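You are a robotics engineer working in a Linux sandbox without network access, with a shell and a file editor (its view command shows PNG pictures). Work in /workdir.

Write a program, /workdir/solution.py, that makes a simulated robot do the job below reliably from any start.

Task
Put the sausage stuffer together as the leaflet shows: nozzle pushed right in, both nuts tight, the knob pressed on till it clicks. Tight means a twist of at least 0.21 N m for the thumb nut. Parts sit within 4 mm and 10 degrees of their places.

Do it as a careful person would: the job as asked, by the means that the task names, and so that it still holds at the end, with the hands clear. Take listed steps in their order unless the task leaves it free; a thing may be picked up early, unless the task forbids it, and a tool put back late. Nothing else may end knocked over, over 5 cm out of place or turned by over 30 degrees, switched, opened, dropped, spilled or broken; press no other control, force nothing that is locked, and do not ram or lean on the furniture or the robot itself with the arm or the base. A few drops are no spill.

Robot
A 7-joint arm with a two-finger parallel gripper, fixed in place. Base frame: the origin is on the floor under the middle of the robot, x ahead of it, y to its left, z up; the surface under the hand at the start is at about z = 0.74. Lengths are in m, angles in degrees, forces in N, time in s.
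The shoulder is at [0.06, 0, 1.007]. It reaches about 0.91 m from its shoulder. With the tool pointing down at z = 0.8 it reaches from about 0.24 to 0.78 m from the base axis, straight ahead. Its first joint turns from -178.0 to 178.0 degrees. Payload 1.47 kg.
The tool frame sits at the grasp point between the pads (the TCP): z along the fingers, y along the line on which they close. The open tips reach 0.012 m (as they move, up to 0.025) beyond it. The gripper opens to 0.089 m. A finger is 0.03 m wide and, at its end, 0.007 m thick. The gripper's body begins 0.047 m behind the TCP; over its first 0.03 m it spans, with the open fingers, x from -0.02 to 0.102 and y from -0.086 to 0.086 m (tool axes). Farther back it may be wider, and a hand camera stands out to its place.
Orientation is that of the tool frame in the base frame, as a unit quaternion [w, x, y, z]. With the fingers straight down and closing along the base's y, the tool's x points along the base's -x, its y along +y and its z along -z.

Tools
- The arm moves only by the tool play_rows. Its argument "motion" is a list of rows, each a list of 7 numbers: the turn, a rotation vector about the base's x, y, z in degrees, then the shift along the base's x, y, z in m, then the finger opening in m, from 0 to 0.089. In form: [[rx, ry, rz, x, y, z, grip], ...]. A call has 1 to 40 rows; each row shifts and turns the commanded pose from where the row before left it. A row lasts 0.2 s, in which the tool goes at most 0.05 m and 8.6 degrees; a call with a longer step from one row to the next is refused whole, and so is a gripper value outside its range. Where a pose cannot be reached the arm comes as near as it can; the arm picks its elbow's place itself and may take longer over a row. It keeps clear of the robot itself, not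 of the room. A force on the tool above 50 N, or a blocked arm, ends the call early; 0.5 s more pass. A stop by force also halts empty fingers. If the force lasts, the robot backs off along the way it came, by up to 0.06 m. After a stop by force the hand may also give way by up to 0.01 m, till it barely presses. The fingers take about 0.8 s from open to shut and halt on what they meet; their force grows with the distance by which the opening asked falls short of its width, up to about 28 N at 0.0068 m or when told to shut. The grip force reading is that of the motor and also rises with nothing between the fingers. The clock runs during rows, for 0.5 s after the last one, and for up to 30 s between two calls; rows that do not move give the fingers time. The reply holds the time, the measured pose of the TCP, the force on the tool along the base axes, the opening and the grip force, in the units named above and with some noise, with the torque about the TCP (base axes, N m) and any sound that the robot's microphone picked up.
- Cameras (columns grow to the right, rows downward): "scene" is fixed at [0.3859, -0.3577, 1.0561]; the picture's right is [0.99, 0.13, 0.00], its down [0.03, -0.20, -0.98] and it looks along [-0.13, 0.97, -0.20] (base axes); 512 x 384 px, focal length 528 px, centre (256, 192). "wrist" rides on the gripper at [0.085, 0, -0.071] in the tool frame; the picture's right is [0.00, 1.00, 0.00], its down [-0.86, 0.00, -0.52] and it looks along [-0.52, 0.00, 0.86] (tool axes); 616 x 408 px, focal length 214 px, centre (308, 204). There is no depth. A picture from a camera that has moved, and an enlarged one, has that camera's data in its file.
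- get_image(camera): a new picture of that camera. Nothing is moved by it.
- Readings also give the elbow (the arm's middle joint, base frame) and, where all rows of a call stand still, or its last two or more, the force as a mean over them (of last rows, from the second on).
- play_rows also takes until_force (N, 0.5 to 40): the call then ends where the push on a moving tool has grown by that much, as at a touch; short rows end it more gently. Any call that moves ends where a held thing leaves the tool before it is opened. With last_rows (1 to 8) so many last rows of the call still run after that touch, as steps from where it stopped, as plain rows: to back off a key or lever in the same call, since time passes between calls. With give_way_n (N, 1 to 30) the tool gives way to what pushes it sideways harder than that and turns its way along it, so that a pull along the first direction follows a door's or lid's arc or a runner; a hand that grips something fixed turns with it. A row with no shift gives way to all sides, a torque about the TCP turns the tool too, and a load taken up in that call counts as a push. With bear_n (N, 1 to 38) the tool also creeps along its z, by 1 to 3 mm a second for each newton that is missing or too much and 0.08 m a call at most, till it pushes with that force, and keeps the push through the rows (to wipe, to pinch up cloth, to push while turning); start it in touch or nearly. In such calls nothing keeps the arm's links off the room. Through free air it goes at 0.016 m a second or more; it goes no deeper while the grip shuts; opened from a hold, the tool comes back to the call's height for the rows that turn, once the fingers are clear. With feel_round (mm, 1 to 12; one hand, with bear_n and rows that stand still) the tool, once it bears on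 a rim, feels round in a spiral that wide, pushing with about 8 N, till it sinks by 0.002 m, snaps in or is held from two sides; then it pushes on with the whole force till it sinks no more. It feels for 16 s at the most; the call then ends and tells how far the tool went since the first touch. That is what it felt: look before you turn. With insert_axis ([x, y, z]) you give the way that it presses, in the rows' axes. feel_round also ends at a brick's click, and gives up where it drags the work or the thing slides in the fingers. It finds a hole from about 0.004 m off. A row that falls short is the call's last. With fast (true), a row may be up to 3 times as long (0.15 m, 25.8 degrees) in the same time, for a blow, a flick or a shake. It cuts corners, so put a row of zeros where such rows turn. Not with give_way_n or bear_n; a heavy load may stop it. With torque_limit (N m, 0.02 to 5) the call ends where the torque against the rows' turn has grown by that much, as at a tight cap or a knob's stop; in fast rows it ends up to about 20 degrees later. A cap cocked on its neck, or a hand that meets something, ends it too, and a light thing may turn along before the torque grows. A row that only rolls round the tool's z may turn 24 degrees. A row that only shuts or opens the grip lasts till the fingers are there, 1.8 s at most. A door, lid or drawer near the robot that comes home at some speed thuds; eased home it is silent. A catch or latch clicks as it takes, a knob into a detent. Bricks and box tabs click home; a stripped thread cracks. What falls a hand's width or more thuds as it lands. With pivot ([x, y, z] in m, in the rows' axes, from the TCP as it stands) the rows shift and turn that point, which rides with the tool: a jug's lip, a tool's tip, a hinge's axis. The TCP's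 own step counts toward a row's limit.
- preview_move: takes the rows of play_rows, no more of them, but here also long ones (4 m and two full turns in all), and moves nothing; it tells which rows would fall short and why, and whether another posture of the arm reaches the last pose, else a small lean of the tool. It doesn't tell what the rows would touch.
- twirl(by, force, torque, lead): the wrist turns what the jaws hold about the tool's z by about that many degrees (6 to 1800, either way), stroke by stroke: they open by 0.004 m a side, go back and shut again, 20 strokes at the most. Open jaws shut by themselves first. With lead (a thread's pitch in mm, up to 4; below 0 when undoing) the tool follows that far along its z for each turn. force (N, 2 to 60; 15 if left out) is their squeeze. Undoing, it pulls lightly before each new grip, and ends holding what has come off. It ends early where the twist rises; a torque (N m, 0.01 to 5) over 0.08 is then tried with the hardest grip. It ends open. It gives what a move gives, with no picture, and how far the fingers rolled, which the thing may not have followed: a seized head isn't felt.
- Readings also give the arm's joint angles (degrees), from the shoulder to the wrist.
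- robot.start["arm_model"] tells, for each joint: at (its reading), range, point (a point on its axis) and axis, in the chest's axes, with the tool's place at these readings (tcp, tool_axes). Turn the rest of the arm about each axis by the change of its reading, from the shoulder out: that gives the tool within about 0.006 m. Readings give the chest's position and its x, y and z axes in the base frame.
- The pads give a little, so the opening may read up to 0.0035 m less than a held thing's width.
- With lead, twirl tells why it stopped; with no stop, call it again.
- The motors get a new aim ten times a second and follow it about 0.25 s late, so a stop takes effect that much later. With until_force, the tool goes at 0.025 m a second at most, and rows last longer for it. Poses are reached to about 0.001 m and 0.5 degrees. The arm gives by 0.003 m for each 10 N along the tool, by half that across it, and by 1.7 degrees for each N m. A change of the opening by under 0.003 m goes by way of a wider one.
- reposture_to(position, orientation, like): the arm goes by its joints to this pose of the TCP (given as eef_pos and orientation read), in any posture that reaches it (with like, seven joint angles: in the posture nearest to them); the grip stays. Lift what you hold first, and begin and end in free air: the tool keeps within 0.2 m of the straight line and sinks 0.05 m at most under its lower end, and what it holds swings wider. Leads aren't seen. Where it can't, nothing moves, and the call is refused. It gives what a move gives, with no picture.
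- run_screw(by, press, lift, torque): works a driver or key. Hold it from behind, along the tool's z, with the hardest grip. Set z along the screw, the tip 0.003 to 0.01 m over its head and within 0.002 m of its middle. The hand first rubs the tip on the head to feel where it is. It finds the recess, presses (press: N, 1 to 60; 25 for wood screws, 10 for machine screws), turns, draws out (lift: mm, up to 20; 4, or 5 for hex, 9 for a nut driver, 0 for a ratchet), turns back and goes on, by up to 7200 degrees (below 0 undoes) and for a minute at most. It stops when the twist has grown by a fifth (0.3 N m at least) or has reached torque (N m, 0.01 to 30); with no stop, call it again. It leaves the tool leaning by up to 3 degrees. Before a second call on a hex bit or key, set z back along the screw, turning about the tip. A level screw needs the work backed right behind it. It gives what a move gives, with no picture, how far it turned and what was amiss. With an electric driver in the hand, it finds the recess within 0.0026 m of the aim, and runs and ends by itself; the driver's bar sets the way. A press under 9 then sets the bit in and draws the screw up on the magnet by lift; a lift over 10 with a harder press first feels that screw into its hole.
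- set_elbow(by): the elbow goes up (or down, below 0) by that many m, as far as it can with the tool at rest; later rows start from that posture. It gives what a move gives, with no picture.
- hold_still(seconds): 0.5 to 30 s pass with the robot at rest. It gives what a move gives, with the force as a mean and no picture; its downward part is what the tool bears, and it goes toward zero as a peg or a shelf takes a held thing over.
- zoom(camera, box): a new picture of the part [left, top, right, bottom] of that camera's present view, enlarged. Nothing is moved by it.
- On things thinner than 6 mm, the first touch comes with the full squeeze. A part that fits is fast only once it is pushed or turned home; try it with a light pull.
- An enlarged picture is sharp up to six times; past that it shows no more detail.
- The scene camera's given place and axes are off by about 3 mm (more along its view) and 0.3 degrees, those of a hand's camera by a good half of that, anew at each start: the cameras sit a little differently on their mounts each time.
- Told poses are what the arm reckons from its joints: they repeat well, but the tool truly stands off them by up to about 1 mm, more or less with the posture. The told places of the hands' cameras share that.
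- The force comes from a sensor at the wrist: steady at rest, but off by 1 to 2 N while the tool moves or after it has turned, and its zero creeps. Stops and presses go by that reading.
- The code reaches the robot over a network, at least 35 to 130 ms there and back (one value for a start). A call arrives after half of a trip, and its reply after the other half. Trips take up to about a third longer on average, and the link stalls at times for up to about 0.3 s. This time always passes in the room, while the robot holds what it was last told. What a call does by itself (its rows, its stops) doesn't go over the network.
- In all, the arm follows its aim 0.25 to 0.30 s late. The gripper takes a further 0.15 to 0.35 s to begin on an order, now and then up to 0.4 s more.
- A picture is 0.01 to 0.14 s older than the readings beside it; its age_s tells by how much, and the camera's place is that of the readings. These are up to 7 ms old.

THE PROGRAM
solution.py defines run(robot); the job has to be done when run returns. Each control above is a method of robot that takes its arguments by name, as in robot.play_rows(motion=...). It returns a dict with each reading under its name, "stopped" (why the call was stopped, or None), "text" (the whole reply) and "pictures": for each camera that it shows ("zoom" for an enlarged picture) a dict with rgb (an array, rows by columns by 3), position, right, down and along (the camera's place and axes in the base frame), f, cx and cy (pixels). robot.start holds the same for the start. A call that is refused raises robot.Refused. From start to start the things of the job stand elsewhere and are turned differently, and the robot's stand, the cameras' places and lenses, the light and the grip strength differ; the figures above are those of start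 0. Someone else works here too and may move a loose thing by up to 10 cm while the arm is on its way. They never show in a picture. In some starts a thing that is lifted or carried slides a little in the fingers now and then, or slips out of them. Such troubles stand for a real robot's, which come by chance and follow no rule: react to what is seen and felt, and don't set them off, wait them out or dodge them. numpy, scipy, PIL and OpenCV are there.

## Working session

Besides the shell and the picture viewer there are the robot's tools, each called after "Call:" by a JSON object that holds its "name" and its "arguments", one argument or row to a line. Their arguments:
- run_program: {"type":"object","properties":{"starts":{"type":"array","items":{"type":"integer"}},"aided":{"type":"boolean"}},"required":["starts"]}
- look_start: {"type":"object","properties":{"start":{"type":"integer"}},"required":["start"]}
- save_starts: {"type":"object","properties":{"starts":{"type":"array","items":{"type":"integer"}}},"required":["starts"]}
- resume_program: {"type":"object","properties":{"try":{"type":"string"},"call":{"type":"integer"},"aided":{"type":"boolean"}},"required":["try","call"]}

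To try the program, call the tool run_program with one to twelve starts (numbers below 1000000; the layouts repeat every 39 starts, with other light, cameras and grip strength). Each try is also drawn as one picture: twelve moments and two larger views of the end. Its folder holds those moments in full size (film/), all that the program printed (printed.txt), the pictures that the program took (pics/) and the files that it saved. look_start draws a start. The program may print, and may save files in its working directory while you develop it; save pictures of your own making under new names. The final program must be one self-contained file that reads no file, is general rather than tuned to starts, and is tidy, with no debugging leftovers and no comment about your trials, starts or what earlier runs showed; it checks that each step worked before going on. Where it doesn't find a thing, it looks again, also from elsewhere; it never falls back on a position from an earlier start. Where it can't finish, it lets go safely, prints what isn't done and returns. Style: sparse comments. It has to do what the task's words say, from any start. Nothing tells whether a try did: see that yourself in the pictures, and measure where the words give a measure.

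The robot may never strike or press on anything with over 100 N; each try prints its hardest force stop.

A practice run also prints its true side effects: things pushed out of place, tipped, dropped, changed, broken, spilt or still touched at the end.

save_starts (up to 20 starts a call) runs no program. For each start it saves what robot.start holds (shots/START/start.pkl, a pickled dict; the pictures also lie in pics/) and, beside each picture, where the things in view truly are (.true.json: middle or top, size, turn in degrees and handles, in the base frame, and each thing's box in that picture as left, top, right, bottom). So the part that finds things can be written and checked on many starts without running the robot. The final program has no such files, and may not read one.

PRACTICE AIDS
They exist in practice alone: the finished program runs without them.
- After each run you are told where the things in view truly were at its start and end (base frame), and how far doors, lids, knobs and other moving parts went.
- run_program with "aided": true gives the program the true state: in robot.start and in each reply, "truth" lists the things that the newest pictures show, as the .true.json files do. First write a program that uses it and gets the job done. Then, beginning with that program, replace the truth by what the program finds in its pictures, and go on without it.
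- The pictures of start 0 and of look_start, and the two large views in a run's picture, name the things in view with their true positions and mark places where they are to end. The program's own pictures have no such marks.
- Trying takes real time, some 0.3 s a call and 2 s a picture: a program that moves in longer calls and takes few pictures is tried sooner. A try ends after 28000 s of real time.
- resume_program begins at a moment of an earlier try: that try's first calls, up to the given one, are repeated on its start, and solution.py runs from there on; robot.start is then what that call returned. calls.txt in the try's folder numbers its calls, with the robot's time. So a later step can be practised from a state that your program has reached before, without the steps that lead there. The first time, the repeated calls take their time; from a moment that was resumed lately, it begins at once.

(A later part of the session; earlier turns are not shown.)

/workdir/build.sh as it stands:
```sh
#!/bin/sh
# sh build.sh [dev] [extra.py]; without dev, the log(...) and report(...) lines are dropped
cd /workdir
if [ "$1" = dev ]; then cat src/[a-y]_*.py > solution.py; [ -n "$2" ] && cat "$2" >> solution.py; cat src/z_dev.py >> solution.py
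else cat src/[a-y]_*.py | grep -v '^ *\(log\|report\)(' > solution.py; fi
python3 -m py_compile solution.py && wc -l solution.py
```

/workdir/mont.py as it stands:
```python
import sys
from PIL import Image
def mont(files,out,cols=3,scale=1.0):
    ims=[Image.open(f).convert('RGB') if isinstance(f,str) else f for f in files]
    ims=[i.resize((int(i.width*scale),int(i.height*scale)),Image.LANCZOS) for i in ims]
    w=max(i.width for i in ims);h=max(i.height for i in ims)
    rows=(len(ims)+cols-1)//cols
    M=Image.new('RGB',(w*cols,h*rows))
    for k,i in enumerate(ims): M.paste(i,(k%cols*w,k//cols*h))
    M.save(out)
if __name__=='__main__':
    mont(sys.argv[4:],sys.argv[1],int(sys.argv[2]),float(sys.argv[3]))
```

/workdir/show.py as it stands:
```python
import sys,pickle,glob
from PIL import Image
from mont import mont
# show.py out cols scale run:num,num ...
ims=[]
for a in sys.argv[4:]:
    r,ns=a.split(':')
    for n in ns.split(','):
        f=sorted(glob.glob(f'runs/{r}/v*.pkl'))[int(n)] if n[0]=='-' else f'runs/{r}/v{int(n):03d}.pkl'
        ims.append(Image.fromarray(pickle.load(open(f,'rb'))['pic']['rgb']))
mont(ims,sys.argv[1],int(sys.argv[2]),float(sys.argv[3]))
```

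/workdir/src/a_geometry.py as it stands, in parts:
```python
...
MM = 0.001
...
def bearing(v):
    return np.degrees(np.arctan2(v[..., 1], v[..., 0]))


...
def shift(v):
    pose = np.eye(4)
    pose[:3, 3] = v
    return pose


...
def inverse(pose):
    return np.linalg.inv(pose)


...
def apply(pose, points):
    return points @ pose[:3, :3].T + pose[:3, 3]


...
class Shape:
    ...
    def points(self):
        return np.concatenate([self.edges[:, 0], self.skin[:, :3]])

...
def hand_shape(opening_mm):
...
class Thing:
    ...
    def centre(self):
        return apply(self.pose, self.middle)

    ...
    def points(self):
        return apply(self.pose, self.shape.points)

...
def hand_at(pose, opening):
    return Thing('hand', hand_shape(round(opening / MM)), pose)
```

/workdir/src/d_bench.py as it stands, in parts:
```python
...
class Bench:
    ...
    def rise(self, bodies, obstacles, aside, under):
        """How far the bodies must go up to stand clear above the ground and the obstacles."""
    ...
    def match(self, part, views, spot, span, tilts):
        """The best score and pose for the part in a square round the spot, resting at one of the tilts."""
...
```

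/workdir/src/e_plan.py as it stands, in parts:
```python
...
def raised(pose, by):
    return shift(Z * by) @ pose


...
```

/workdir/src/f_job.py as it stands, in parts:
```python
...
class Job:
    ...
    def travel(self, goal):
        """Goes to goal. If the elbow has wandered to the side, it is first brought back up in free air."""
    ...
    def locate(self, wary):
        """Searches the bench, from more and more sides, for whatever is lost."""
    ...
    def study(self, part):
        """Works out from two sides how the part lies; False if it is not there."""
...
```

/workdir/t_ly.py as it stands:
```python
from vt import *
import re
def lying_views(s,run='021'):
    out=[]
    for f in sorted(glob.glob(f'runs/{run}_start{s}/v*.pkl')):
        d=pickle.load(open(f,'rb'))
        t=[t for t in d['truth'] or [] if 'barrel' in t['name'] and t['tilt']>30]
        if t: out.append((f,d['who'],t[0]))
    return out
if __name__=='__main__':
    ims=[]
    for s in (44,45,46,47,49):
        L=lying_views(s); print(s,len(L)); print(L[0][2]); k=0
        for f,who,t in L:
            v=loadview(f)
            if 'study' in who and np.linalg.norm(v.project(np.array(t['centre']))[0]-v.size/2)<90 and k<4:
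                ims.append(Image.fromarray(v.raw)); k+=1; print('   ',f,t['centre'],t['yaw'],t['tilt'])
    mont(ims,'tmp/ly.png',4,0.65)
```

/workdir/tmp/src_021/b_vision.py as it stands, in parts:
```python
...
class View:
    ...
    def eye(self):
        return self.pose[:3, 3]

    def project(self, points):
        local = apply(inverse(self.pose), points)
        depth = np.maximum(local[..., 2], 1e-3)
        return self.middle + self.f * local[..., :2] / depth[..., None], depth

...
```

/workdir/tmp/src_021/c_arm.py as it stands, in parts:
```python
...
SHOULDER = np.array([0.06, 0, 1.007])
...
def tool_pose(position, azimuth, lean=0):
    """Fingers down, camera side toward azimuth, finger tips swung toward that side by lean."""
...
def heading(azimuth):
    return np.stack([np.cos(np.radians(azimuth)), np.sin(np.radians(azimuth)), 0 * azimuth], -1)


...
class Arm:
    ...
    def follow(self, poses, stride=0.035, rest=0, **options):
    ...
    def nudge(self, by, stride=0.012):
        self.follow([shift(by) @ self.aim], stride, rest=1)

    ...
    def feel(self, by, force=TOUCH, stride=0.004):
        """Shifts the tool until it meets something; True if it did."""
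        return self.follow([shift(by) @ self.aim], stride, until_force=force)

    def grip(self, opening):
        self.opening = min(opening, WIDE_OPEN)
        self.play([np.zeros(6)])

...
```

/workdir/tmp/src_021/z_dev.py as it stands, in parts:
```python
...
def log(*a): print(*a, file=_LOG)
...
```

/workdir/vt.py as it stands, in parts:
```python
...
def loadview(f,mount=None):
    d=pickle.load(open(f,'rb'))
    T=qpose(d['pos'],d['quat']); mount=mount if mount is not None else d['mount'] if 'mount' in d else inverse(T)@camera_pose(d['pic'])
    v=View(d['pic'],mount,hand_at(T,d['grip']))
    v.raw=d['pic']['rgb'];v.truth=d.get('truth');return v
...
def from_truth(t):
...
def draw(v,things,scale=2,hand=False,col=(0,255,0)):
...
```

View /workdir/tmp/a.png

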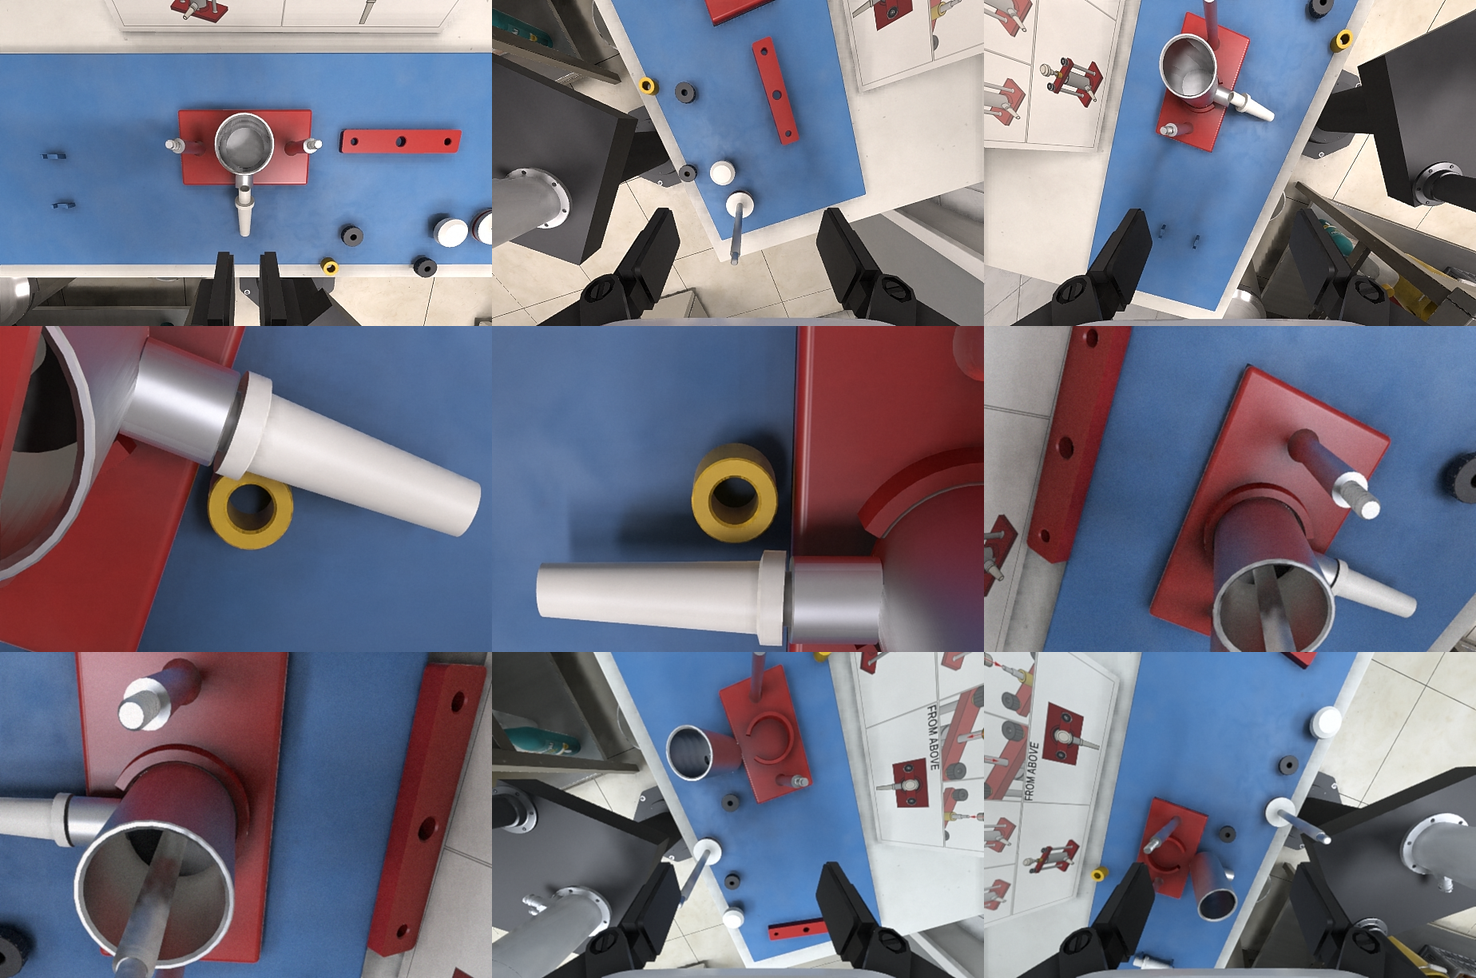

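```bash
cd /workdir && grep -A62 "#64 go" runs/022_start46/log.txt | cut -c1-200; grep -B3 -A8 "DROP crossbar" runs/022_start53/log.txt | cut -c1-200; grep "crossbar studied" runs/022_start53/log.txt | head -2; python3 show.py tmp/a.png 4 0.6 022_start45:11,13,15,17,19,45,47,69
```

```text
  #64 go<travel<insert t=205/346 p=[0.0832, 0.4938, 0.8615] F=[-0.2, 0.1, -1.0] g=0.0573 q=[86, 56, 30, 66, -50, 120, -24] 
  #65 pic wrist f=231 look<look_at_load<check_hold
   hold barrel 0.8 [ 0. -0. -0.] [0. 0. 0.]
   @ barrel held c=[ 94.2 498.2 824.9] tilt=0.4 yaw=119.9 ERR=[-0.8  0.2 -0.1] true tilt=0 yaw=120.0
  #66 place_exactly<insert<_insert2 t=206/350 p=[0.0834, 0.494, 0.8569] F=[-0.4, -0.3, -0.8] g=0.0573 q=[86, 57, 30, 66, -50, 120, -23] 
  #67 place_exactly<insert<_insert2 t=207/351 p=[0.0836, 0.4938, 0.8558] F=[-0.3, -0.1, -1.1] g=0.0573 q=[86, 57, 30, 66, -50, 120, -23] 
  #68 feel<slide_in<insert t=210/355 p=[0.0838, 0.4939, 0.8455] F=[0.3, -0.6, 0.0] g=0.0573 q=[86, 58, 30, 66, -50, 119, -23] stopped in row 9: the force on the tool changed by as much as was aske
   short barrel -0.0
  #69 grip<release<carry t=211/357 p=[0.0838, 0.4939, 0.8455] F=[0.6, -0.2, 0.0] g=0.0781 q=[86, 58, 30, 66, -50, 119, -23] 
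  #70 nudge<release<carry t=214/360 p=[0.0834, 0.4937, 0.9454] F=[0.2, 0.0, -0.5] g=0.0781 q=[88, 50, 30, 62, -50, 128, -30] 
  #71 go<travel<views_round t=217/362 p=[0.095, 0.4984, 0.975] F=[0.3, 0.1, -0.6] g=0.0781 q=[41, 8, 47, 109, -6, 66, -75] 
  #72 grip<views_round<study t=218/364 p=[0.095, 0.4985, 0.975] F=[0.2, -0.1, -0.6] g=0.088 q=[41, 8, 47, 109, -6, 66, -75] 
  #73 pic wrist f=541 look<views_round<study
  #74 go<travel<views_round t=224/369 p=[0.0946, 0.4982, 0.9748] F=[0.3, 0.0, -1.1] g=0.088 q=[51, 7, 36, 109, -4, 65, 83] 
  #75 pic wrist f=528 look<views_round<study
   free fit -0.03 0.3
   @ barrel studied 0.64 c=[ 95.3 497.8 809. ] tilt=0.0 yaw=119.0 ERR=[-0.7 -0.2  0. ] true tilt=0 yaw=120.0
  #76 go<travel<take t=229/375 p=[0.0843, 0.4922, 0.8999] F=[0.2, 0.1, -0.9] g=0.0781 q=[48, 11, 41, 118, -9, 54, 4] 
  #77 pic wrist f=587 look<refit<take
   @ barrel refit 0.56 moved 0.6 c=[ 94.9 498.2 809. ] tilt=0.0 yaw=119.6 ERR=[-1.1  0.2 -0. ] true tilt=0 yaw=120.0
  #78 pic wrist f=214 look<check_surroundings<take
  #79 take<carry<bring t=231/379 p=[0.0844, 0.4923, 0.9001] F=[0.4, 0.0, -0.5] g=0.0781 q=[48, 11, 41, 118, -9, 54, 4] 
  #80 feel<take<carry t=234/382 p=[0.0848, 0.4925, 0.8453] F=[-0.1, 0.2, -0.5] g=0.0775 q=[50, 17, 38, 121, -15, 46, 8] 
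  #81 grip<take<carry t=236/385 p=[0.0847, 0.4924, 0.8452] F=[0.0, 0.2, -0.4] g=0.0573 q=[50, 17, 38, 121, -15, 46, 8] 
  #82 pic wrist f=349 look<look_at_load<take
   @ barrel gripped, 116 edges c=[ 94.6 498.2 809. ] tilt=0.0 yaw=119.6 ERR=[-0.4  0.2  0. ] true tilt=0 yaw=119.0
  #83 nudge<lift<carry t=238/389 p=[0.0843, 0.4924, 0.875] F=[0.1, 0.1, -2.4] g=0.0573 q=[49, 14, 40, 120, -11, 50, 5] 
  #84 pic wrist f=349 look<look_at_load<check_hold
   hold barrel 0.92 [-0.  0.  0.] [-0. -0.  0.]
   @ barrel held c=[ 94.2 498.2 838.8] tilt=0.0 yaw=119.5 ERR=[-0.8  0.2 -0.2] true tilt=0 yaw=119.0
  #85 go<travel<insert t=250/413 p=[0.2765, 0.4751, 0.8916] F=[0.4, 0.5, -1.2] g=0.0 q=[47, 16, 20, 111, -7, 54, 145] stopped in row 32: the held thing left the tool; the commanded pose is
  #86 grip<withdraw<carry t=251/414 p=[0.2768, 0.4759, 0.893] F=[0.1, 0.4, -0.4] g=0.0121 q=[47, 15, 20, 111, -7, 55, 145] 
  #87 nudge<withdraw<carry t=254/417 p=[0.2762, 0.4754, 1.0579] F=[0.0, 0.1, -0.4] g=0.0121 q=[46, 9, 21, 92, -4, 80, 142] 
  #88 go<travel<views_round t=256/418 p=[0.2683, 0.4664, 0.9761] F=[-0.1, 0.3, -0.5] g=0.0121 q=[44, 8, 23, 107, -4, 66, 113] 
  #89 grip<views_round<verify t=258/419 p=[0.2683, 0.4665, 0.9761] F=[0.1, 0.1, -0.3] g=0.0877 q=[44, 8, 23, 107, -4, 66, 113] 
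  #90 pic wrist f=685 look<views_round<verify
  #91 go<travel<views_round t=265/426 p=[0.2683, 0.4667, 0.9759] F=[-0.1, 0.2, 0.3] g=0.0877 q=[29, 10, 40, 106, -7, 67, -105] 
  #92 pic wrist f=598 look<views_round<verify
   @ frame assembly 0.75 0.73 c=[275.7 473.5 830.5] tilt=0.0 yaw=-44.9 ERR=[-0.3 -0.5  0.5] true tilt=0 yaw=-45.0
   verify barrel [ 2.9 -1.6 -7.3] [ 3.4  0.6 18.5] 0.18
   @ barrel verified c=[268.5 464.4 840.8] tilt=3.3 yaw=-52.1 ERR=[66.5 58.4 29.8] true tilt=16 yaw=-48.0
  #93 nudge<withdraw<attempt t=267/429 p=[0.2685, 0.4666, 1.0616] F=[0.2, 0.5, 0.2] g=0.0877 q=[29, 8, 40, 94, -5, 80, -106] 
  #94 go<travel<overlook t=271/432 p=[0.4029, 0.2457, 1.0509] F=[0.0, 0.6, -0.8] g=0.0877 q=[6, -25, 24, 129, 16, 60, -22] 
  #95 pic wrist f=326 look<locate<attempt
  #96 go<travel<overlook t=275/436 p=[0.226, 0.4228, 1.0516] F=[0.2, 0.2, -0.3] g=0.0877 q=[13, -26, 50, 123, 18, 61, 10] 
  #97 pic wrist f=327 look<locate<attempt
  #98 go<travel<overlook t=279/440 p=[0.0488, 0.5998, 1.051] F=[-0.2, 0.3, -0.3] g=0.0877 q=[-40, -26, 122, 86, 13, 69, 38] 
  #99 pic wrist f=325 look<locate<attempt
   @ barrel candidate 0.38 c=[ 53.  418.1 784.4] tilt=83.7 yaw=45.0 ERR=[-149.    12.1  -26.6] true tilt=16 yaw=-48.0
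  #100 go<travel<views_round t=311/547 p=[0.0492, 0.5991, 1.0613] F=[-0.3, 0.2, -0.5] g=0.0877 q=[-58, -34, 129, 65, 26, 91, 32] 
  #101 repose<travel<views_round t=315/549 p=[0.0495, 0.5991, 1.06] F=[0.0, 0.2, 0.0] g=0.0877 q=[90, 26, 2, 66, -1, 87, 47] 
  #102 go<travel<views_round t=318/552 p=[0.0533, 0.4184, 0.9748] F=[-0.1, 0.0, -0.2] g=0.0877 q=[88, -10, 3, 126, 0, 64, 79] 
  #103 pic wrist f=570 look<views_round<study
  #104 go<travel<views_round t=324/557 p=[0.0533, 0.418, 0.9748] F=[0.2, 0.2, 0.3] g=0.0877 q=[103, -10, -12, 127, -2, 63, -79] 
  #105 pic wrist f=565 look<views_round<study
   @ barrel studied 0.00 none
   @ barrel candidate 0.35 c=[-165.7  631.   776.9] tilt=89.2 yaw=45.8 ERR=[-367.7  225.   -34.1] true tilt=16 yaw=-48.0
  #106 go<travel<views_round t=331/565 p=[-0.1589, 0.6115, 0.9747] F=[-0.2, 0.0, 0.3] g=0.0877 q=[111, 38, -3, 62, 2, 80, -81] 
  #107 pic wrist f=570 look<views_round<study
  #108 go<travel<views_round t=336/572 p=[-0.1589, 0.6119, 0.9751] F=[0.0, 0.0, -0.1] g=0.0877 q=[126, 41, -28, 61, 18, 82, 71] 
  #109 pic wrist f=642 look<views_round<study
   @ barrel studied 0.00 none
   @ barrel candidate 0.32 c=[217.6 752.  763.7] tilt=89.4 yaw=-136.5 ERR=[ 15.6 346.  -47.3] true tilt=16 yaw=-48.0
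   hold crossbar 0.87 [ 0. -0.  0.] [0. 0. 0.]
   @ crossbar held c=[456.1 292.1 790.5] tilt=0.1 yaw=106.0 ERR=[0.1 0.1 0.5] true tilt=0 yaw=-74.0
  #115 _insert2<carry<bring t=272/434 p=[0.3447, 0.4197, 0.9852] F=[-0.3, -0.1, -1.2] g=0.0301 q=[24, 8, 34, 106, -5, 68, -70] 
DROP crossbar
  #116 _insert2<carry<bring t=273/436 p=[0.3112, 0.4376, 0.9853] F=[0.0, 0.2, 0.1] g=0.0496 q=[26, 7, 36, 107, -5, 67, -71] 
  #117 nudge<withdraw<carry t=275/437 p=[0.311, 0.4371, 1.0552] F=[-0.1, -0.1, 0.1] g=0.0496 q=[26, 6, 36, 97, -4, 78, -72] 
  #118 go<travel<views_round t=278/439 p=[0.3112, 0.4379, 0.9843] F=[0.0, -0.2, 0.1] g=0.0496 q=[24, 8, 38, 107, -5, 67, -106] 
  #119 grip<views_round<verify t=279/440 p=[0.3112, 0.4379, 0.9843] F=[0.0, -0.3, 0.4] g=0.0877 q=[24, 8, 38, 107, -5, 67, -106] 
  #120 pic wrist f=387 look<views_round<verify
  #121 go<travel<views_round t=286/447 p=[0.311, 0.4379, 0.984] F=[-0.4, 0.4, -0.1] g=0.0877 q=[36, 6, 25, 107, -3, 67, 112] 
  #122 pic wrist f=370 look<views_round<verify
   @ frame assembly 0.81 0.46 c=[311.1 438.2 830.5] tilt=0.0 yaw=-45.0 ERR=[0.1 0.2 0.5] true tilt=0 yaw=-45.0
   @ crossbar studied 0.45 c=[329.8 469.6 774.5] tilt=0.0 yaw=135.6 ERR=[-77.2 -63.4  21.5] true tilt=30 yaw=-45.0
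   @ crossbar studied 0.47 c=[339.5 458.5 774.5] tilt=0.0 yaw=133.1 ERR=[-67.5 -74.5  21.5] true tilt=30 yaw=-45.0
```

View /workdir/tmp/a.png

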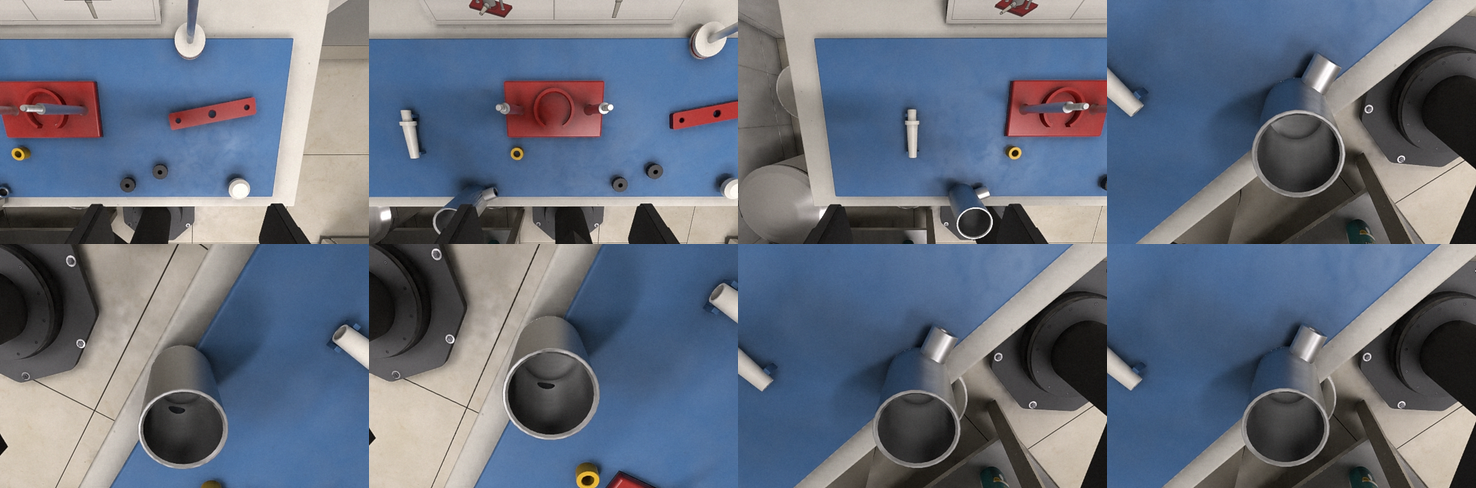

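```bash
cd /workdir && cat > stat.py.txt <<'EOF'
EOF
rm stat.py.txt; cat > t_stat.py <<'EOF'
import re,glob,sys,collections,numpy as np
tag=sys.argv[1]; D=collections.defaultdict(list)
for f in sorted(glob.glob('runs/0[12][0-9]_*/log.txt')):
    if int(f[5:8])<int(sys.argv[2]): continue
    for l in open(f):
        m=re.match(r'\s+@ (.*) '+tag+r' ([\d.]+) .*ERR=\[(.*)\] true tilt=(\d+)',l)
        if m:
            e=np.linalg.norm([float(x) for x in m[3].split()]); D[m[1].split()[-1],e<12].append(float(m[2]))
for k in sorted(D): print(k,len(D[k]),' '.join('%d'%(100*x) for x in (sorted(D[k])[:22] if k[1] else sorted(D[k])[::-1][:22])))
EOF
python3 t_stat.py studied 19; echo; python3 t_stat.py candidate 19
```

```text
('barrel', np.False_) 67 57 54 52 47 47 44 42 40 40 37 34 33 33 33 32 32 32 32 32 31 31 31
('barrel', np.True_) 47 48 50 51 52 53 53 53 53 53 54 54 55 55 55 55 55 56 56 56 56 56 57
('crossbar', np.False_) 12 59 59 54 54 53 51 47 47 46 45 45 43
('crossbar', np.True_) 12 81 82 86 87 89 95 97 97 97 98 98 99
('knob', np.True_) 8 77 88 91 91 91 94 100 100
('nozzle', np.False_) 12 39 39 38 37 36 34 34 31 30 28 24 21
('nozzle', np.True_) 15 70 73 80 80 80 80 80 80 80 81 81 81 82 82 85
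('nut', np.True_) 18 66 67 67 70 70 71 72 75 79 81 82 86 88 88 89 89 90 93
('piston', np.False_) 43 44 41 40 40 39 38 37 37 36 35 34 34 33 33 33 31 31 31 31 28 28 28
('piston', np.True_) 14 59 66 69 71 72 73 74 75 76 77 77 78 78 82
('ring', np.True_) 26 78 88 91 91 92 92 92 92 92 93 93 93 93 93 94 94 94 94 95 95 95 95

('barrel', np.False_) 94 59 54 51 50 50 48 46 46 44 43 42 41 41 41 41 41 40 40 39 39 39 38
('barrel', np.True_) 34 28 32 44 45 46 46 47 48 50 50 51 52 52 53 53 53 54 55 55 56 59 60
('crossbar', np.False_) 12 52 52 52 51 51 51 50 50 49 48 48 47
('crossbar', np.True_) 31 66 68 78 79 80 84 87 88 89 89 90 90 90 91 91 92 93 93 96 96 96 96
('knob', np.True_) 25 52 55 59 60 61 61 69 71 71 76 78 83 84 84 85 85 85 86 86 87 89 90
('nozzle', np.False_) 12 55 54 52 50 49 47 47 46 41 38 38 37
('nozzle', np.True_) 39 59 61 61 62 65 66 68 69 69 69 69 70 70 72 72 72 73 74 74 75 75 75
('nut', np.True_) 55 42 43 45 66 73 75 76 76 77 77 79 79 79 80 81 82 82 82 83 83 83 84
('piston', np.False_) 44 48 45 44 44 44 42 41 41 40 39 39 39 39 39 39 38 38 37 36 35 35 34
('piston', np.True_) 26 42 62 62 63 63 67 67 68 69 74 75 75 75 78 79 79 81 81 81 82 82 83
('ring', np.True_) 40 39 39 43 45 46 48 48 49 53 54 56 56 60 60 61 62 63 63 63 65 67 71
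```

```bash
cd /workdir && grep -n "pic" runs/022_start41/log.txt | head -14 | awk '{printf "%s %s; ", $2,$6}'; echo; grep -n "pic" runs/022_start49/log.txt | head -24 | awk '{printf "%s %s; ", $2,$6}'; cat > t_by.py <<'EOF'
from t_ly2 import *
ims=[]
for a in sys.argv[1:]:
    r,ns=a.split(':')
    for n in ns.split(','):
        v=loadview(f'runs/{r}/v{int(n):03d}.pkl'); t=[t for t in v.truth if 'barrel' in t['name']][0]
        th=from_truth(t); im=draw(v,[th],2); c=v.project(th.centre)[0]*2
        ims.append(im.crop((int(c[0]-300),int(c[1]-300),int(c[0]+300),int(c[1]+300))))
mont(ims,'tmp/a.png',3,0.8)
EOF
```

```text
#3 look<find_frame<locate; #5 look<views_round<find_frame; #7 look<views_round<find_frame; #9 look<views_round<find_frame; #11 look<locate<attempt; #13 look<locate<attempt; #15 look<locate<attempt; #17 look<views_round<study; #19 look<views_round<study; #21 look<views_round<study; #23 look<views_round<study; #25 look<views_round<study; #27 look<views_round<study; #29 look<refit<take; 
#3 look<find_frame<locate; #5 look<views_round<find_frame; #7 look<views_round<find_frame; #9 look<views_round<find_frame; #11 look<locate<attempt; #13 look<locate<attempt; #15 look<locate<attempt; #19 look<views_round<study; #21 look<views_round<study; #23 look<views_round<study; #27 look<views_round<study; #29 look<refit<take; #30 look<check_surroundings<take; #34 look<look_at_load<take; #36 look<look_at_load<check_hold; #41 look<locate<attempt; #43 look<locate<attempt; #45 look<locate<attempt; #48 look<views_round<study; #50 look<views_round<study; #52 look<refit<take; #53 look<check_surroundings<take; #57 look<look_at_load<take; #59 look<look_at_load<check_hold; 
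```

```bash
cd /workdir && python3 t_by.py 022_start41:21,23,29 022_start49:48,50,52
```

```text
(no output)
```

View /workdir/tmp/a.png

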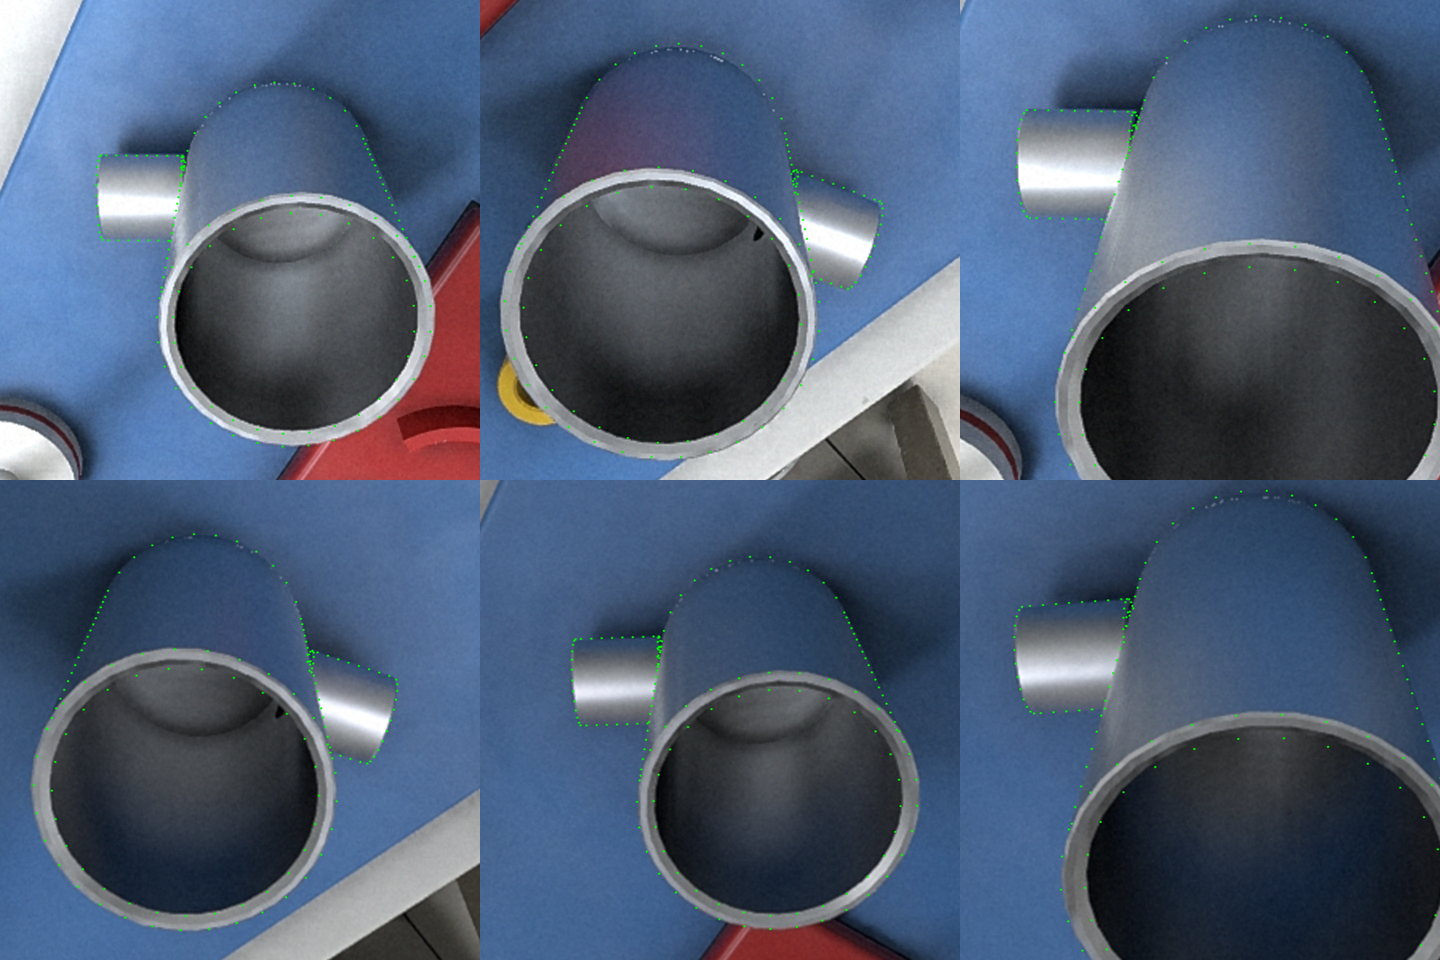

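```bash
cd /workdir && cat > t_rim.py <<'EOF'
from t_ly2 import *
from scipy.optimize import minimize
from scipy.ndimage import map_coordinates
for a in '022_start41:21,23 022_start49:48,50 022_start45:45,47 022_start46:73,75'.split():
    r,ns=a.split(':'); vs=[loadview(f'runs/{r}/v{int(n):03d}.pkl') for n in ns.split(',')]
    th=from_truth([t for t in vs[0].truth if 'barrel' in t['name']][0]); c0=apply(th.pose,Z*0.110)
    ang=np.linspace(0,360,120,endpoint=False); rs=np.arange(23,31,0.1)
    def prof(c):
        P=c+heading(ang)[None]*rs[:,None,None]*MM; out=[]
        for v in vs:
            u=v.project(P)[0]-0.5; out.append(map_coordinates(v.rgb[...,0],[u[...,1],u[...,0]],order=1))
        return np.mean(out,(0,2))
    res=minimize(lambda d:-(np.diff(prof(c0+d*MM))**2).sum()*1e3,np.zeros(3),method='Nelder-Mead',options=dict(initial_simplex=np.r_[np.zeros((1,3)),np.eye(3)*0.7]))
    g=np.diff(prof(c0+res.x*MM)); print(a,res.x.round(2),'inner',rs[g.argmax()]+.05,'outer',rs[g.argmin()]+.05)
EOF
python3 t_rim.py
```

```text
022_start41:21,23 [ 0.2   0.73 -0.34] inner 25.450000000000035 outer 28.850000000000083
022_start49:48,50 [ 0.23  0.24 -0.4 ] inner 25.350000000000033 outer 28.850000000000083
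022_start45:45,47 [-0.22  0.13  0.16] inner 27.15000000000006 outer 28.55000000000008
022_start46:73,75 [-0.79 -0.24 -0.7 ] inner 25.250000000000032 outer 28.850000000000083
```

```bash
cd /workdir && cat > e8.py <<'EOF'


# ======== experiment: press and drag
def run(robot):
    job = Job(robot); arm, bench = job.arm, job.bench
    job.locate(False)
    for part, lean, force in ((bench.ring, 0, 4), (bench.nuts[0], 25, 4), (bench.crossbar, 0, 6), (bench.knob, 25, 6), (bench.ring, 25, 8)):
        way = bench.board.pose[:3, 1] * (1 if apply(inverse(bench.board.pose), part.centre)[1] < -0.03 else -1)
        top = np.r_[part.centre[:2], part.points[:, 2].max()]
        pose = tool_pose(top, bearing(top - SHOULDER) + 0, lean)
        c = apply(pose, hand_shape(0).edges[:, 0]); low = c[c[:, 2] < c[:, 2].min() + MM].mean(0)
        pose = shift(top - low) @ pose
        job.travel(raised(pose, 0.05)); arm.grip(0)
        arm.feel(-Z * 0.06, force, 0.002)
        before = part.centre
        arm.follow([shift(way * 0.04) @ arm.aim], 0.004)
        print(part.name, 'F', arm.reading['contact_force'])
        arm.nudge(Z * 0.04)
        part.pose = shift(way * 0.04) @ part.pose
        if not job.study(part):
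            job.locate(True)
        print(part.name, lean, force, 'moved', np.round((part.centre - before) * 1000), 'way', np.round(way * 40), 'tilt', round(part.tilt))
EOF
sh build.sh dev e8.py
```

```text
1781 solution.py
```

Call:
{"name": "run_program", "arguments": {
  "starts": [45,49],
  "aided": true
}}

```text
start 45: the program crashed; ended at 414 s after 131 calls; force stops 1, the hardest at 50 N; side effects: stuffer stop is still touched; picture: runs/023_start45/film.png
truly, at the start (base frame, m): stuffer barrel middle [0.113, 0.461, 0.809], turned 66.0 degrees; stuffer nozzle middle [0.124, 0.634, 0.771], turned -45.0 degrees; stuffer piston middle [0.608, 0.369, 0.837], turned -12.0 degrees; stuffer crossbar middle [0.554, 0.256, 0.76], turned 145.0 degrees; stop ring middle [0.238, 0.467, 0.763], turned 30.0 degrees; thumb nut middle [0.338, 0.276, 0.763], turned 10.0 degrees; thumb nut middle [0.405, 0.248, 0.763], turned -64.0 degrees; palm knob middle [0.493, 0.114, 0.771], turned -89.0 degrees; long blue board middle [0.325, 0.453, 0.756], turned -45.0 degrees; stuffer frame middle [0.346, 0.474, 0.83], turned -45.0 degrees
truly, at the end (base frame, m): stuffer barrel middle [0.113, 0.461, 0.809], turned 66.0 degrees; stuffer nozzle middle [0.125, 0.633, 0.771], turned -45.0 degrees; stuffer piston middle [0.608, 0.369, 0.837], turned -12.0 degrees; stuffer crossbar middle [0.554, 0.256, 0.76], turned 145.0 degrees; stop ring middle [0.248, 0.482, 0.763], turned 29.0 degrees; thumb nut middle [0.338, 0.276, 0.763], turned 10.0 degrees; thumb nut middle [0.409, 0.253, 0.763], turned -64.0 degrees; palm knob middle [0.493, 0.114, 0.771], turned -89.0 degrees; long blue board middle [0.325, 0.453, 0.756], turned -45.0 degrees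; stuffer frame middle [0.348, 0.475, 0.83], turned -46.0 degrees; sausage stuffer leaflet middle [0.516, 0.643, 0.873], turned -45.0 degrees
stop ring F [-2.2, -3.0, 1.0]
stop ring 0 4 moved [10. 10.  0.] way [28. 28.  0.] tilt 0
first nut F [-0.4, -0.1, -0.2]
first nut 25 4 moved [4. 5. 0.] way [28. 28.  0.] tilt 0
crossbar F [0.0, 0.0, -0.1]
crossbar 0 6 moved [ 0. -0.  0.] way [-28. -28.  -0.] tilt 0
knob F [0.0, -0.2, -0.2]
knob 25 6 moved [0. 1. 0.] way [28. 28.  0.] tilt 0
Traceback (most recent call last):
  File "solution.py", line 1773, in run
    _run(_Robot(robot))
    ~~~~^^^^^^^^^^^^^^^
  File "solution.py", line 1728, in run
    arm.follow([shift(way * 0.04) @ arm.aim], 0.004)
    ~~~~~~~~~~^^^^^^^^^^^^^^^^^^^^^^^^^^^^^^^^^^^^^^
  File "solution.py", line 666, in follow
    return self.play(steps + [np.zeros(6)] * rest, **options)
           ~~~~~~~~~^^^^^^^^^^^^^^^^^^^^^^^^^^^^^^^^^^^^^^^^^
  File "solution.py", line 657, in play
    return any(self.call('play_rows', motion=rows[i:i + 40], **options) for i in range(0, len(rows), 40))
  File "solution.py", line 657, in <genexpr>
    return any(self.call('play_rows', motion=rows[i:i + 40], **options) for i in range(0, len(rows), 40))
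               ~~~~~~~~~^^^^^^^^^^^^^^^^^^^^^^^^^^^^^^^^^^^^^^^^^^^^^^^
  File "solution.py", line 651, in call
    raise Upset(stopped)
<run_path>.Upset: stopped in row 7: the force on the tool passed its limit at 50 N (the readings are from after the stop); the commanded pose is now the measured one

start 49: the program ran to its end; ended at 304 s after 109 calls; force stops 0; side effects: none; picture: runs/023_start49/film.png
truly, at the start (base frame, m): stuffer barrel middle [0.524, 0.285, 0.809], turned -65.0 degrees; stuffer nozzle middle [0.436, 0.41, 0.771], turned -90.0 degrees; stuffer piston middle [0.463, -0.059, 0.837], turned -82.0 degrees; stuffer crossbar middle [0.315, -0.047, 0.76], turned -80.0 degrees; stop ring middle [0.585, 0.18, 0.763], turned -155.0 degrees; thumb nut middle [0.39, -0.01, 0.763], turned -90.0 degrees; thumb nut middle [0.404, -0.055, 0.763], turned -80.0 degrees; palm knob middle [0.414, -0.147, 0.771], turned -108.0 degrees; stuffer frame middle [0.48, 0.14, 0.83], turned -90.0 degrees; long blue board middle [0.45, 0.14, 0.756], turned -90.0 degrees; sausage stuffer leaflet middle [0.72, 0.127, 0.873], turned -90.0 degrees
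truly, at the end (base frame, m): stuffer barrel middle [0.524, 0.285, 0.809], turned -65.0 degrees; stuffer nozzle middle [0.436, 0.41, 0.771], turned -90.0 degrees; stuffer piston middle [0.478, -0.059, 0.837], turned -84.0 degrees; stuffer crossbar middle [0.317, -0.047, 0.76], turned -80.0 degrees; stop ring middle [0.543, 0.18, 0.763], turned -158.0 degrees; thumb nut middle [0.39, -0.01, 0.763], turned -90.0 degrees; thumb nut middle [0.404, -0.055, 0.763], turned -80.0 degrees; palm knob middle [0.431, -0.147, 0.771], turned -104.0 degrees; stuffer frame middle [0.472, 0.146, 0.83], turned -85.0 degrees; sausage stuffer leaflet middle [0.72, 0.127, 0.873], turned -90.0 degrees; long blue board middle [0.45, 0.14, 0.756], turned -90.0 degrees
stop ring F [-0.5, 0.2, 0.1]
stop ring 0 4 moved [-11.   0.   0.] way [-40.   0.  -0.] tilt 0
first nut F [-0.3, 0.6, 2.6]
first nut 25 4 moved [ 1. -0.  0.] way [40. -0.  0.] tilt 0
crossbar F [0.2, 0.4, 0.5]
crossbar 0 6 moved [2. 0. 0.] way [40. -0.  0.] tilt 0
knob F [-0.6, -0.5, 0.1]
knob 25 6 moved [23. -2. -2.] way [40. -0.  0.] tilt 27
stop ring F [12.5, 1.2, 10.9]
stop ring 25 8 moved [-31.  -0.   0.] way [-40.   0.  -0.] tilt 0
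```

```bash
cd /workdir && cat > e8.py <<'EOF'


# ======== experiment: press and drag
def run(robot):
    job = Job(robot); arm, bench = job.arm, job.bench
    job.locate(False)
    for part, lean, force in ((bench.ring, 0, 6), (bench.nuts[0], 25, 6), (bench.crossbar, 0, 8), (bench.knob, 0, 6), (bench.ring, 25, 6)):
        others = np.concatenate([o.points for o in bench.others(part)])
        def merit(way):
            end = part.centre + way * 0.04
            return np.linalg.norm((others - end)[:, :2], axis=1).min() - 3 * max(abs(apply(inverse(bench.board.pose), end)[1]) - 0.1, 0)
        way = max(heading(np.arange(0, 360, 30)), key=merit)
        top = np.r_[part.centre[:2], part.points[:, 2].max()]
        pose = tool_pose(top, bearing(top - SHOULDER) + 0, lean)
        c = apply(pose, hand_shape(0).edges[:, 0]); low = c[c[:, 2] < c[:, 2].min() + MM].mean(0)
        pose = shift(top - low) @ pose
        if bench.rise([hand_at(pose, 0), hand_at(shift(way * 0.04) @ pose, 0)], bench.others(part), 0.005, 0.002) > 0:
            print('skip', part.name); continue
        job.travel(raised(pose, 0.05)); arm.grip(0)
        arm.feel(-Z * 0.06, 4, 0.002)
        before = part.centre
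        arm.follow([arm.aim] * 3 + [shift(way * 0.04) @ arm.aim], 0.004, bear_n=force)
        print(part.name, 'F', arm.reading['contact_force'], arm.reading['stopped'])
        arm.nudge(Z * 0.04)
        part.pose = shift(way * 0.04) @ part.pose
        if not job.study(part):
            job.locate(True)
        print(part.name, lean, force, 'moved', np.round((part.centre - before) * 1000), 'way', np.round(way * 40), 'tilt', round(part.tilt))
EOF
sh build.sh dev e8.py
```

```text
1787 solution.py
```

Call:
{"name": "run_program", "arguments": {
  "starts": [51,53],
  "aided": true
}}

```text
start 51: the program ran to its end; ended at 204 s after 67 calls; force stops 0; side effects: none; picture: runs/024_start51/film.png
truly, at the start (base frame, m): stuffer barrel middle [0.308, -0.003, 0.809], turned -162.0 degrees; stuffer nozzle middle [0.436, 0.31, 0.771], turned -90.0 degrees; stuffer piston middle [0.315, -0.118, 0.837], turned -109.0 degrees; stuffer crossbar middle [0.513, -0.213, 0.76], turned 174.0 degrees; stop ring middle [0.306, 0.219, 0.763], turned 159.0 degrees; thumb nut middle [0.379, -0.13, 0.763], turned -176.0 degrees; thumb nut middle [0.314, -0.185, 0.763], turned 155.0 degrees; palm knob middle [0.353, -0.259, 0.771], turned 116.0 degrees; stuffer frame middle [0.48, 0.04, 0.83], turned -90.0 degrees; long blue board middle [0.45, 0.04, 0.756], turned -90.0 degrees
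truly, at the end (base frame, m): stuffer barrel middle [0.308, -0.003, 0.809], turned -162.0 degrees; stuffer nozzle middle [0.436, 0.31, 0.771], turned -90.0 degrees; stuffer piston middle [0.315, -0.118, 0.837], turned -109.0 degrees; stuffer crossbar middle [0.548, -0.233, 0.76], turned 174.0 degrees; stop ring middle [0.38, 0.201, 0.763], turned 159.0 degrees; thumb nut middle [0.379, -0.13, 0.763], turned -176.0 degrees; thumb nut middle [0.314, -0.185, 0.763], turned 155.0 degrees; palm knob middle [0.372, -0.291, 0.771], turned 116.0 degrees; stuffer frame middle [0.48, 0.04, 0.83], turned -90.0 degrees; long blue board middle [0.45, 0.04, 0.756], turned -90.0 degrees; sausage stuffer leaflet middle [0.72, 0.04, 0.873], turned -90.0 degrees
stop ring F [-1.5, 0.6, 5.8] None
stop ring 0 6 moved [ 34. -18.   0.] way [ 35. -20.   0.] tilt 0
skip first nut
crossbar F [-2.5, 1.5, 9.5] None
crossbar 0 8 moved [ 35. -20.   0.] way [ 35. -20.   0.] tilt 0
knob F [-0.8, 2.7, 7.1] None
knob 0 6 moved [ 20. -32.   0.] way [ 20. -35.   0.] tilt 0
stop ring F [-1.3, -0.4, 3.3] None
stop ring 25 6 moved [40. -0.  0.] way [40.  0.  0.] tilt 0

start 53: the program ran to its end; ended at 159 s after 53 calls; force stops 0; side effects: none; picture: runs/024_start53/film.png
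truly, at the start (base frame, m): stuffer barrel middle [0.136, 0.424, 0.809], turned 136.0 degrees; stuffer nozzle middle [0.089, 0.598, 0.771], turned -45.0 degrees; stuffer piston middle [0.23, 0.383, 0.837], turned -19.0 degrees; stuffer crossbar middle [0.456, 0.292, 0.76], turned -74.0 degrees; stop ring middle [0.461, 0.409, 0.763], turned 166.0 degrees; thumb nut middle [0.297, 0.296, 0.763], turned 100.0 degrees; thumb nut middle [0.428, 0.206, 0.763], turned 53.0 degrees; palm knob middle [0.458, 0.141, 0.771], turned -121.0 degrees
truly, at the end (base frame, m): stuffer barrel middle [0.136, 0.424, 0.809], turned 136.0 degrees; stuffer nozzle middle [0.089, 0.598, 0.771], turned -45.0 degrees; stuffer piston middle [0.23, 0.383, 0.837], turned -19.0 degrees; stuffer crossbar middle [0.496, 0.294, 0.76], turned -70.0 degrees; stop ring middle [0.461, 0.409, 0.763], turned 166.0 degrees; thumb nut middle [0.317, 0.268, 0.763], turned 100.0 degrees; thumb nut middle [0.428, 0.206, 0.763], turned 53.0 degrees; palm knob middle [0.478, 0.108, 0.771], turned -122.0 degrees; stuffer frame middle [0.311, 0.438, 0.83], turned -45.0 degrees; long blue board middle [0.29, 0.417, 0.756], turned -45.0 degrees
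skip stop ring
first nut F [-2.0, 2.7, 11.0] None
first nut 25 6 moved [ 20. -28.   0.] way [ 20. -35.   0.] tilt 0
crossbar F [-3.2, -0.6, 8.3] None
crossbar 0 8 moved [39.  1.  0.] way [40.  0.  0.] tilt 0
knob F [-0.3, 1.4, 5.3] None
knob 0 6 moved [ 20. -34.   0.] way [ 20. -35.   0.] tilt 0
skip stop ring
```

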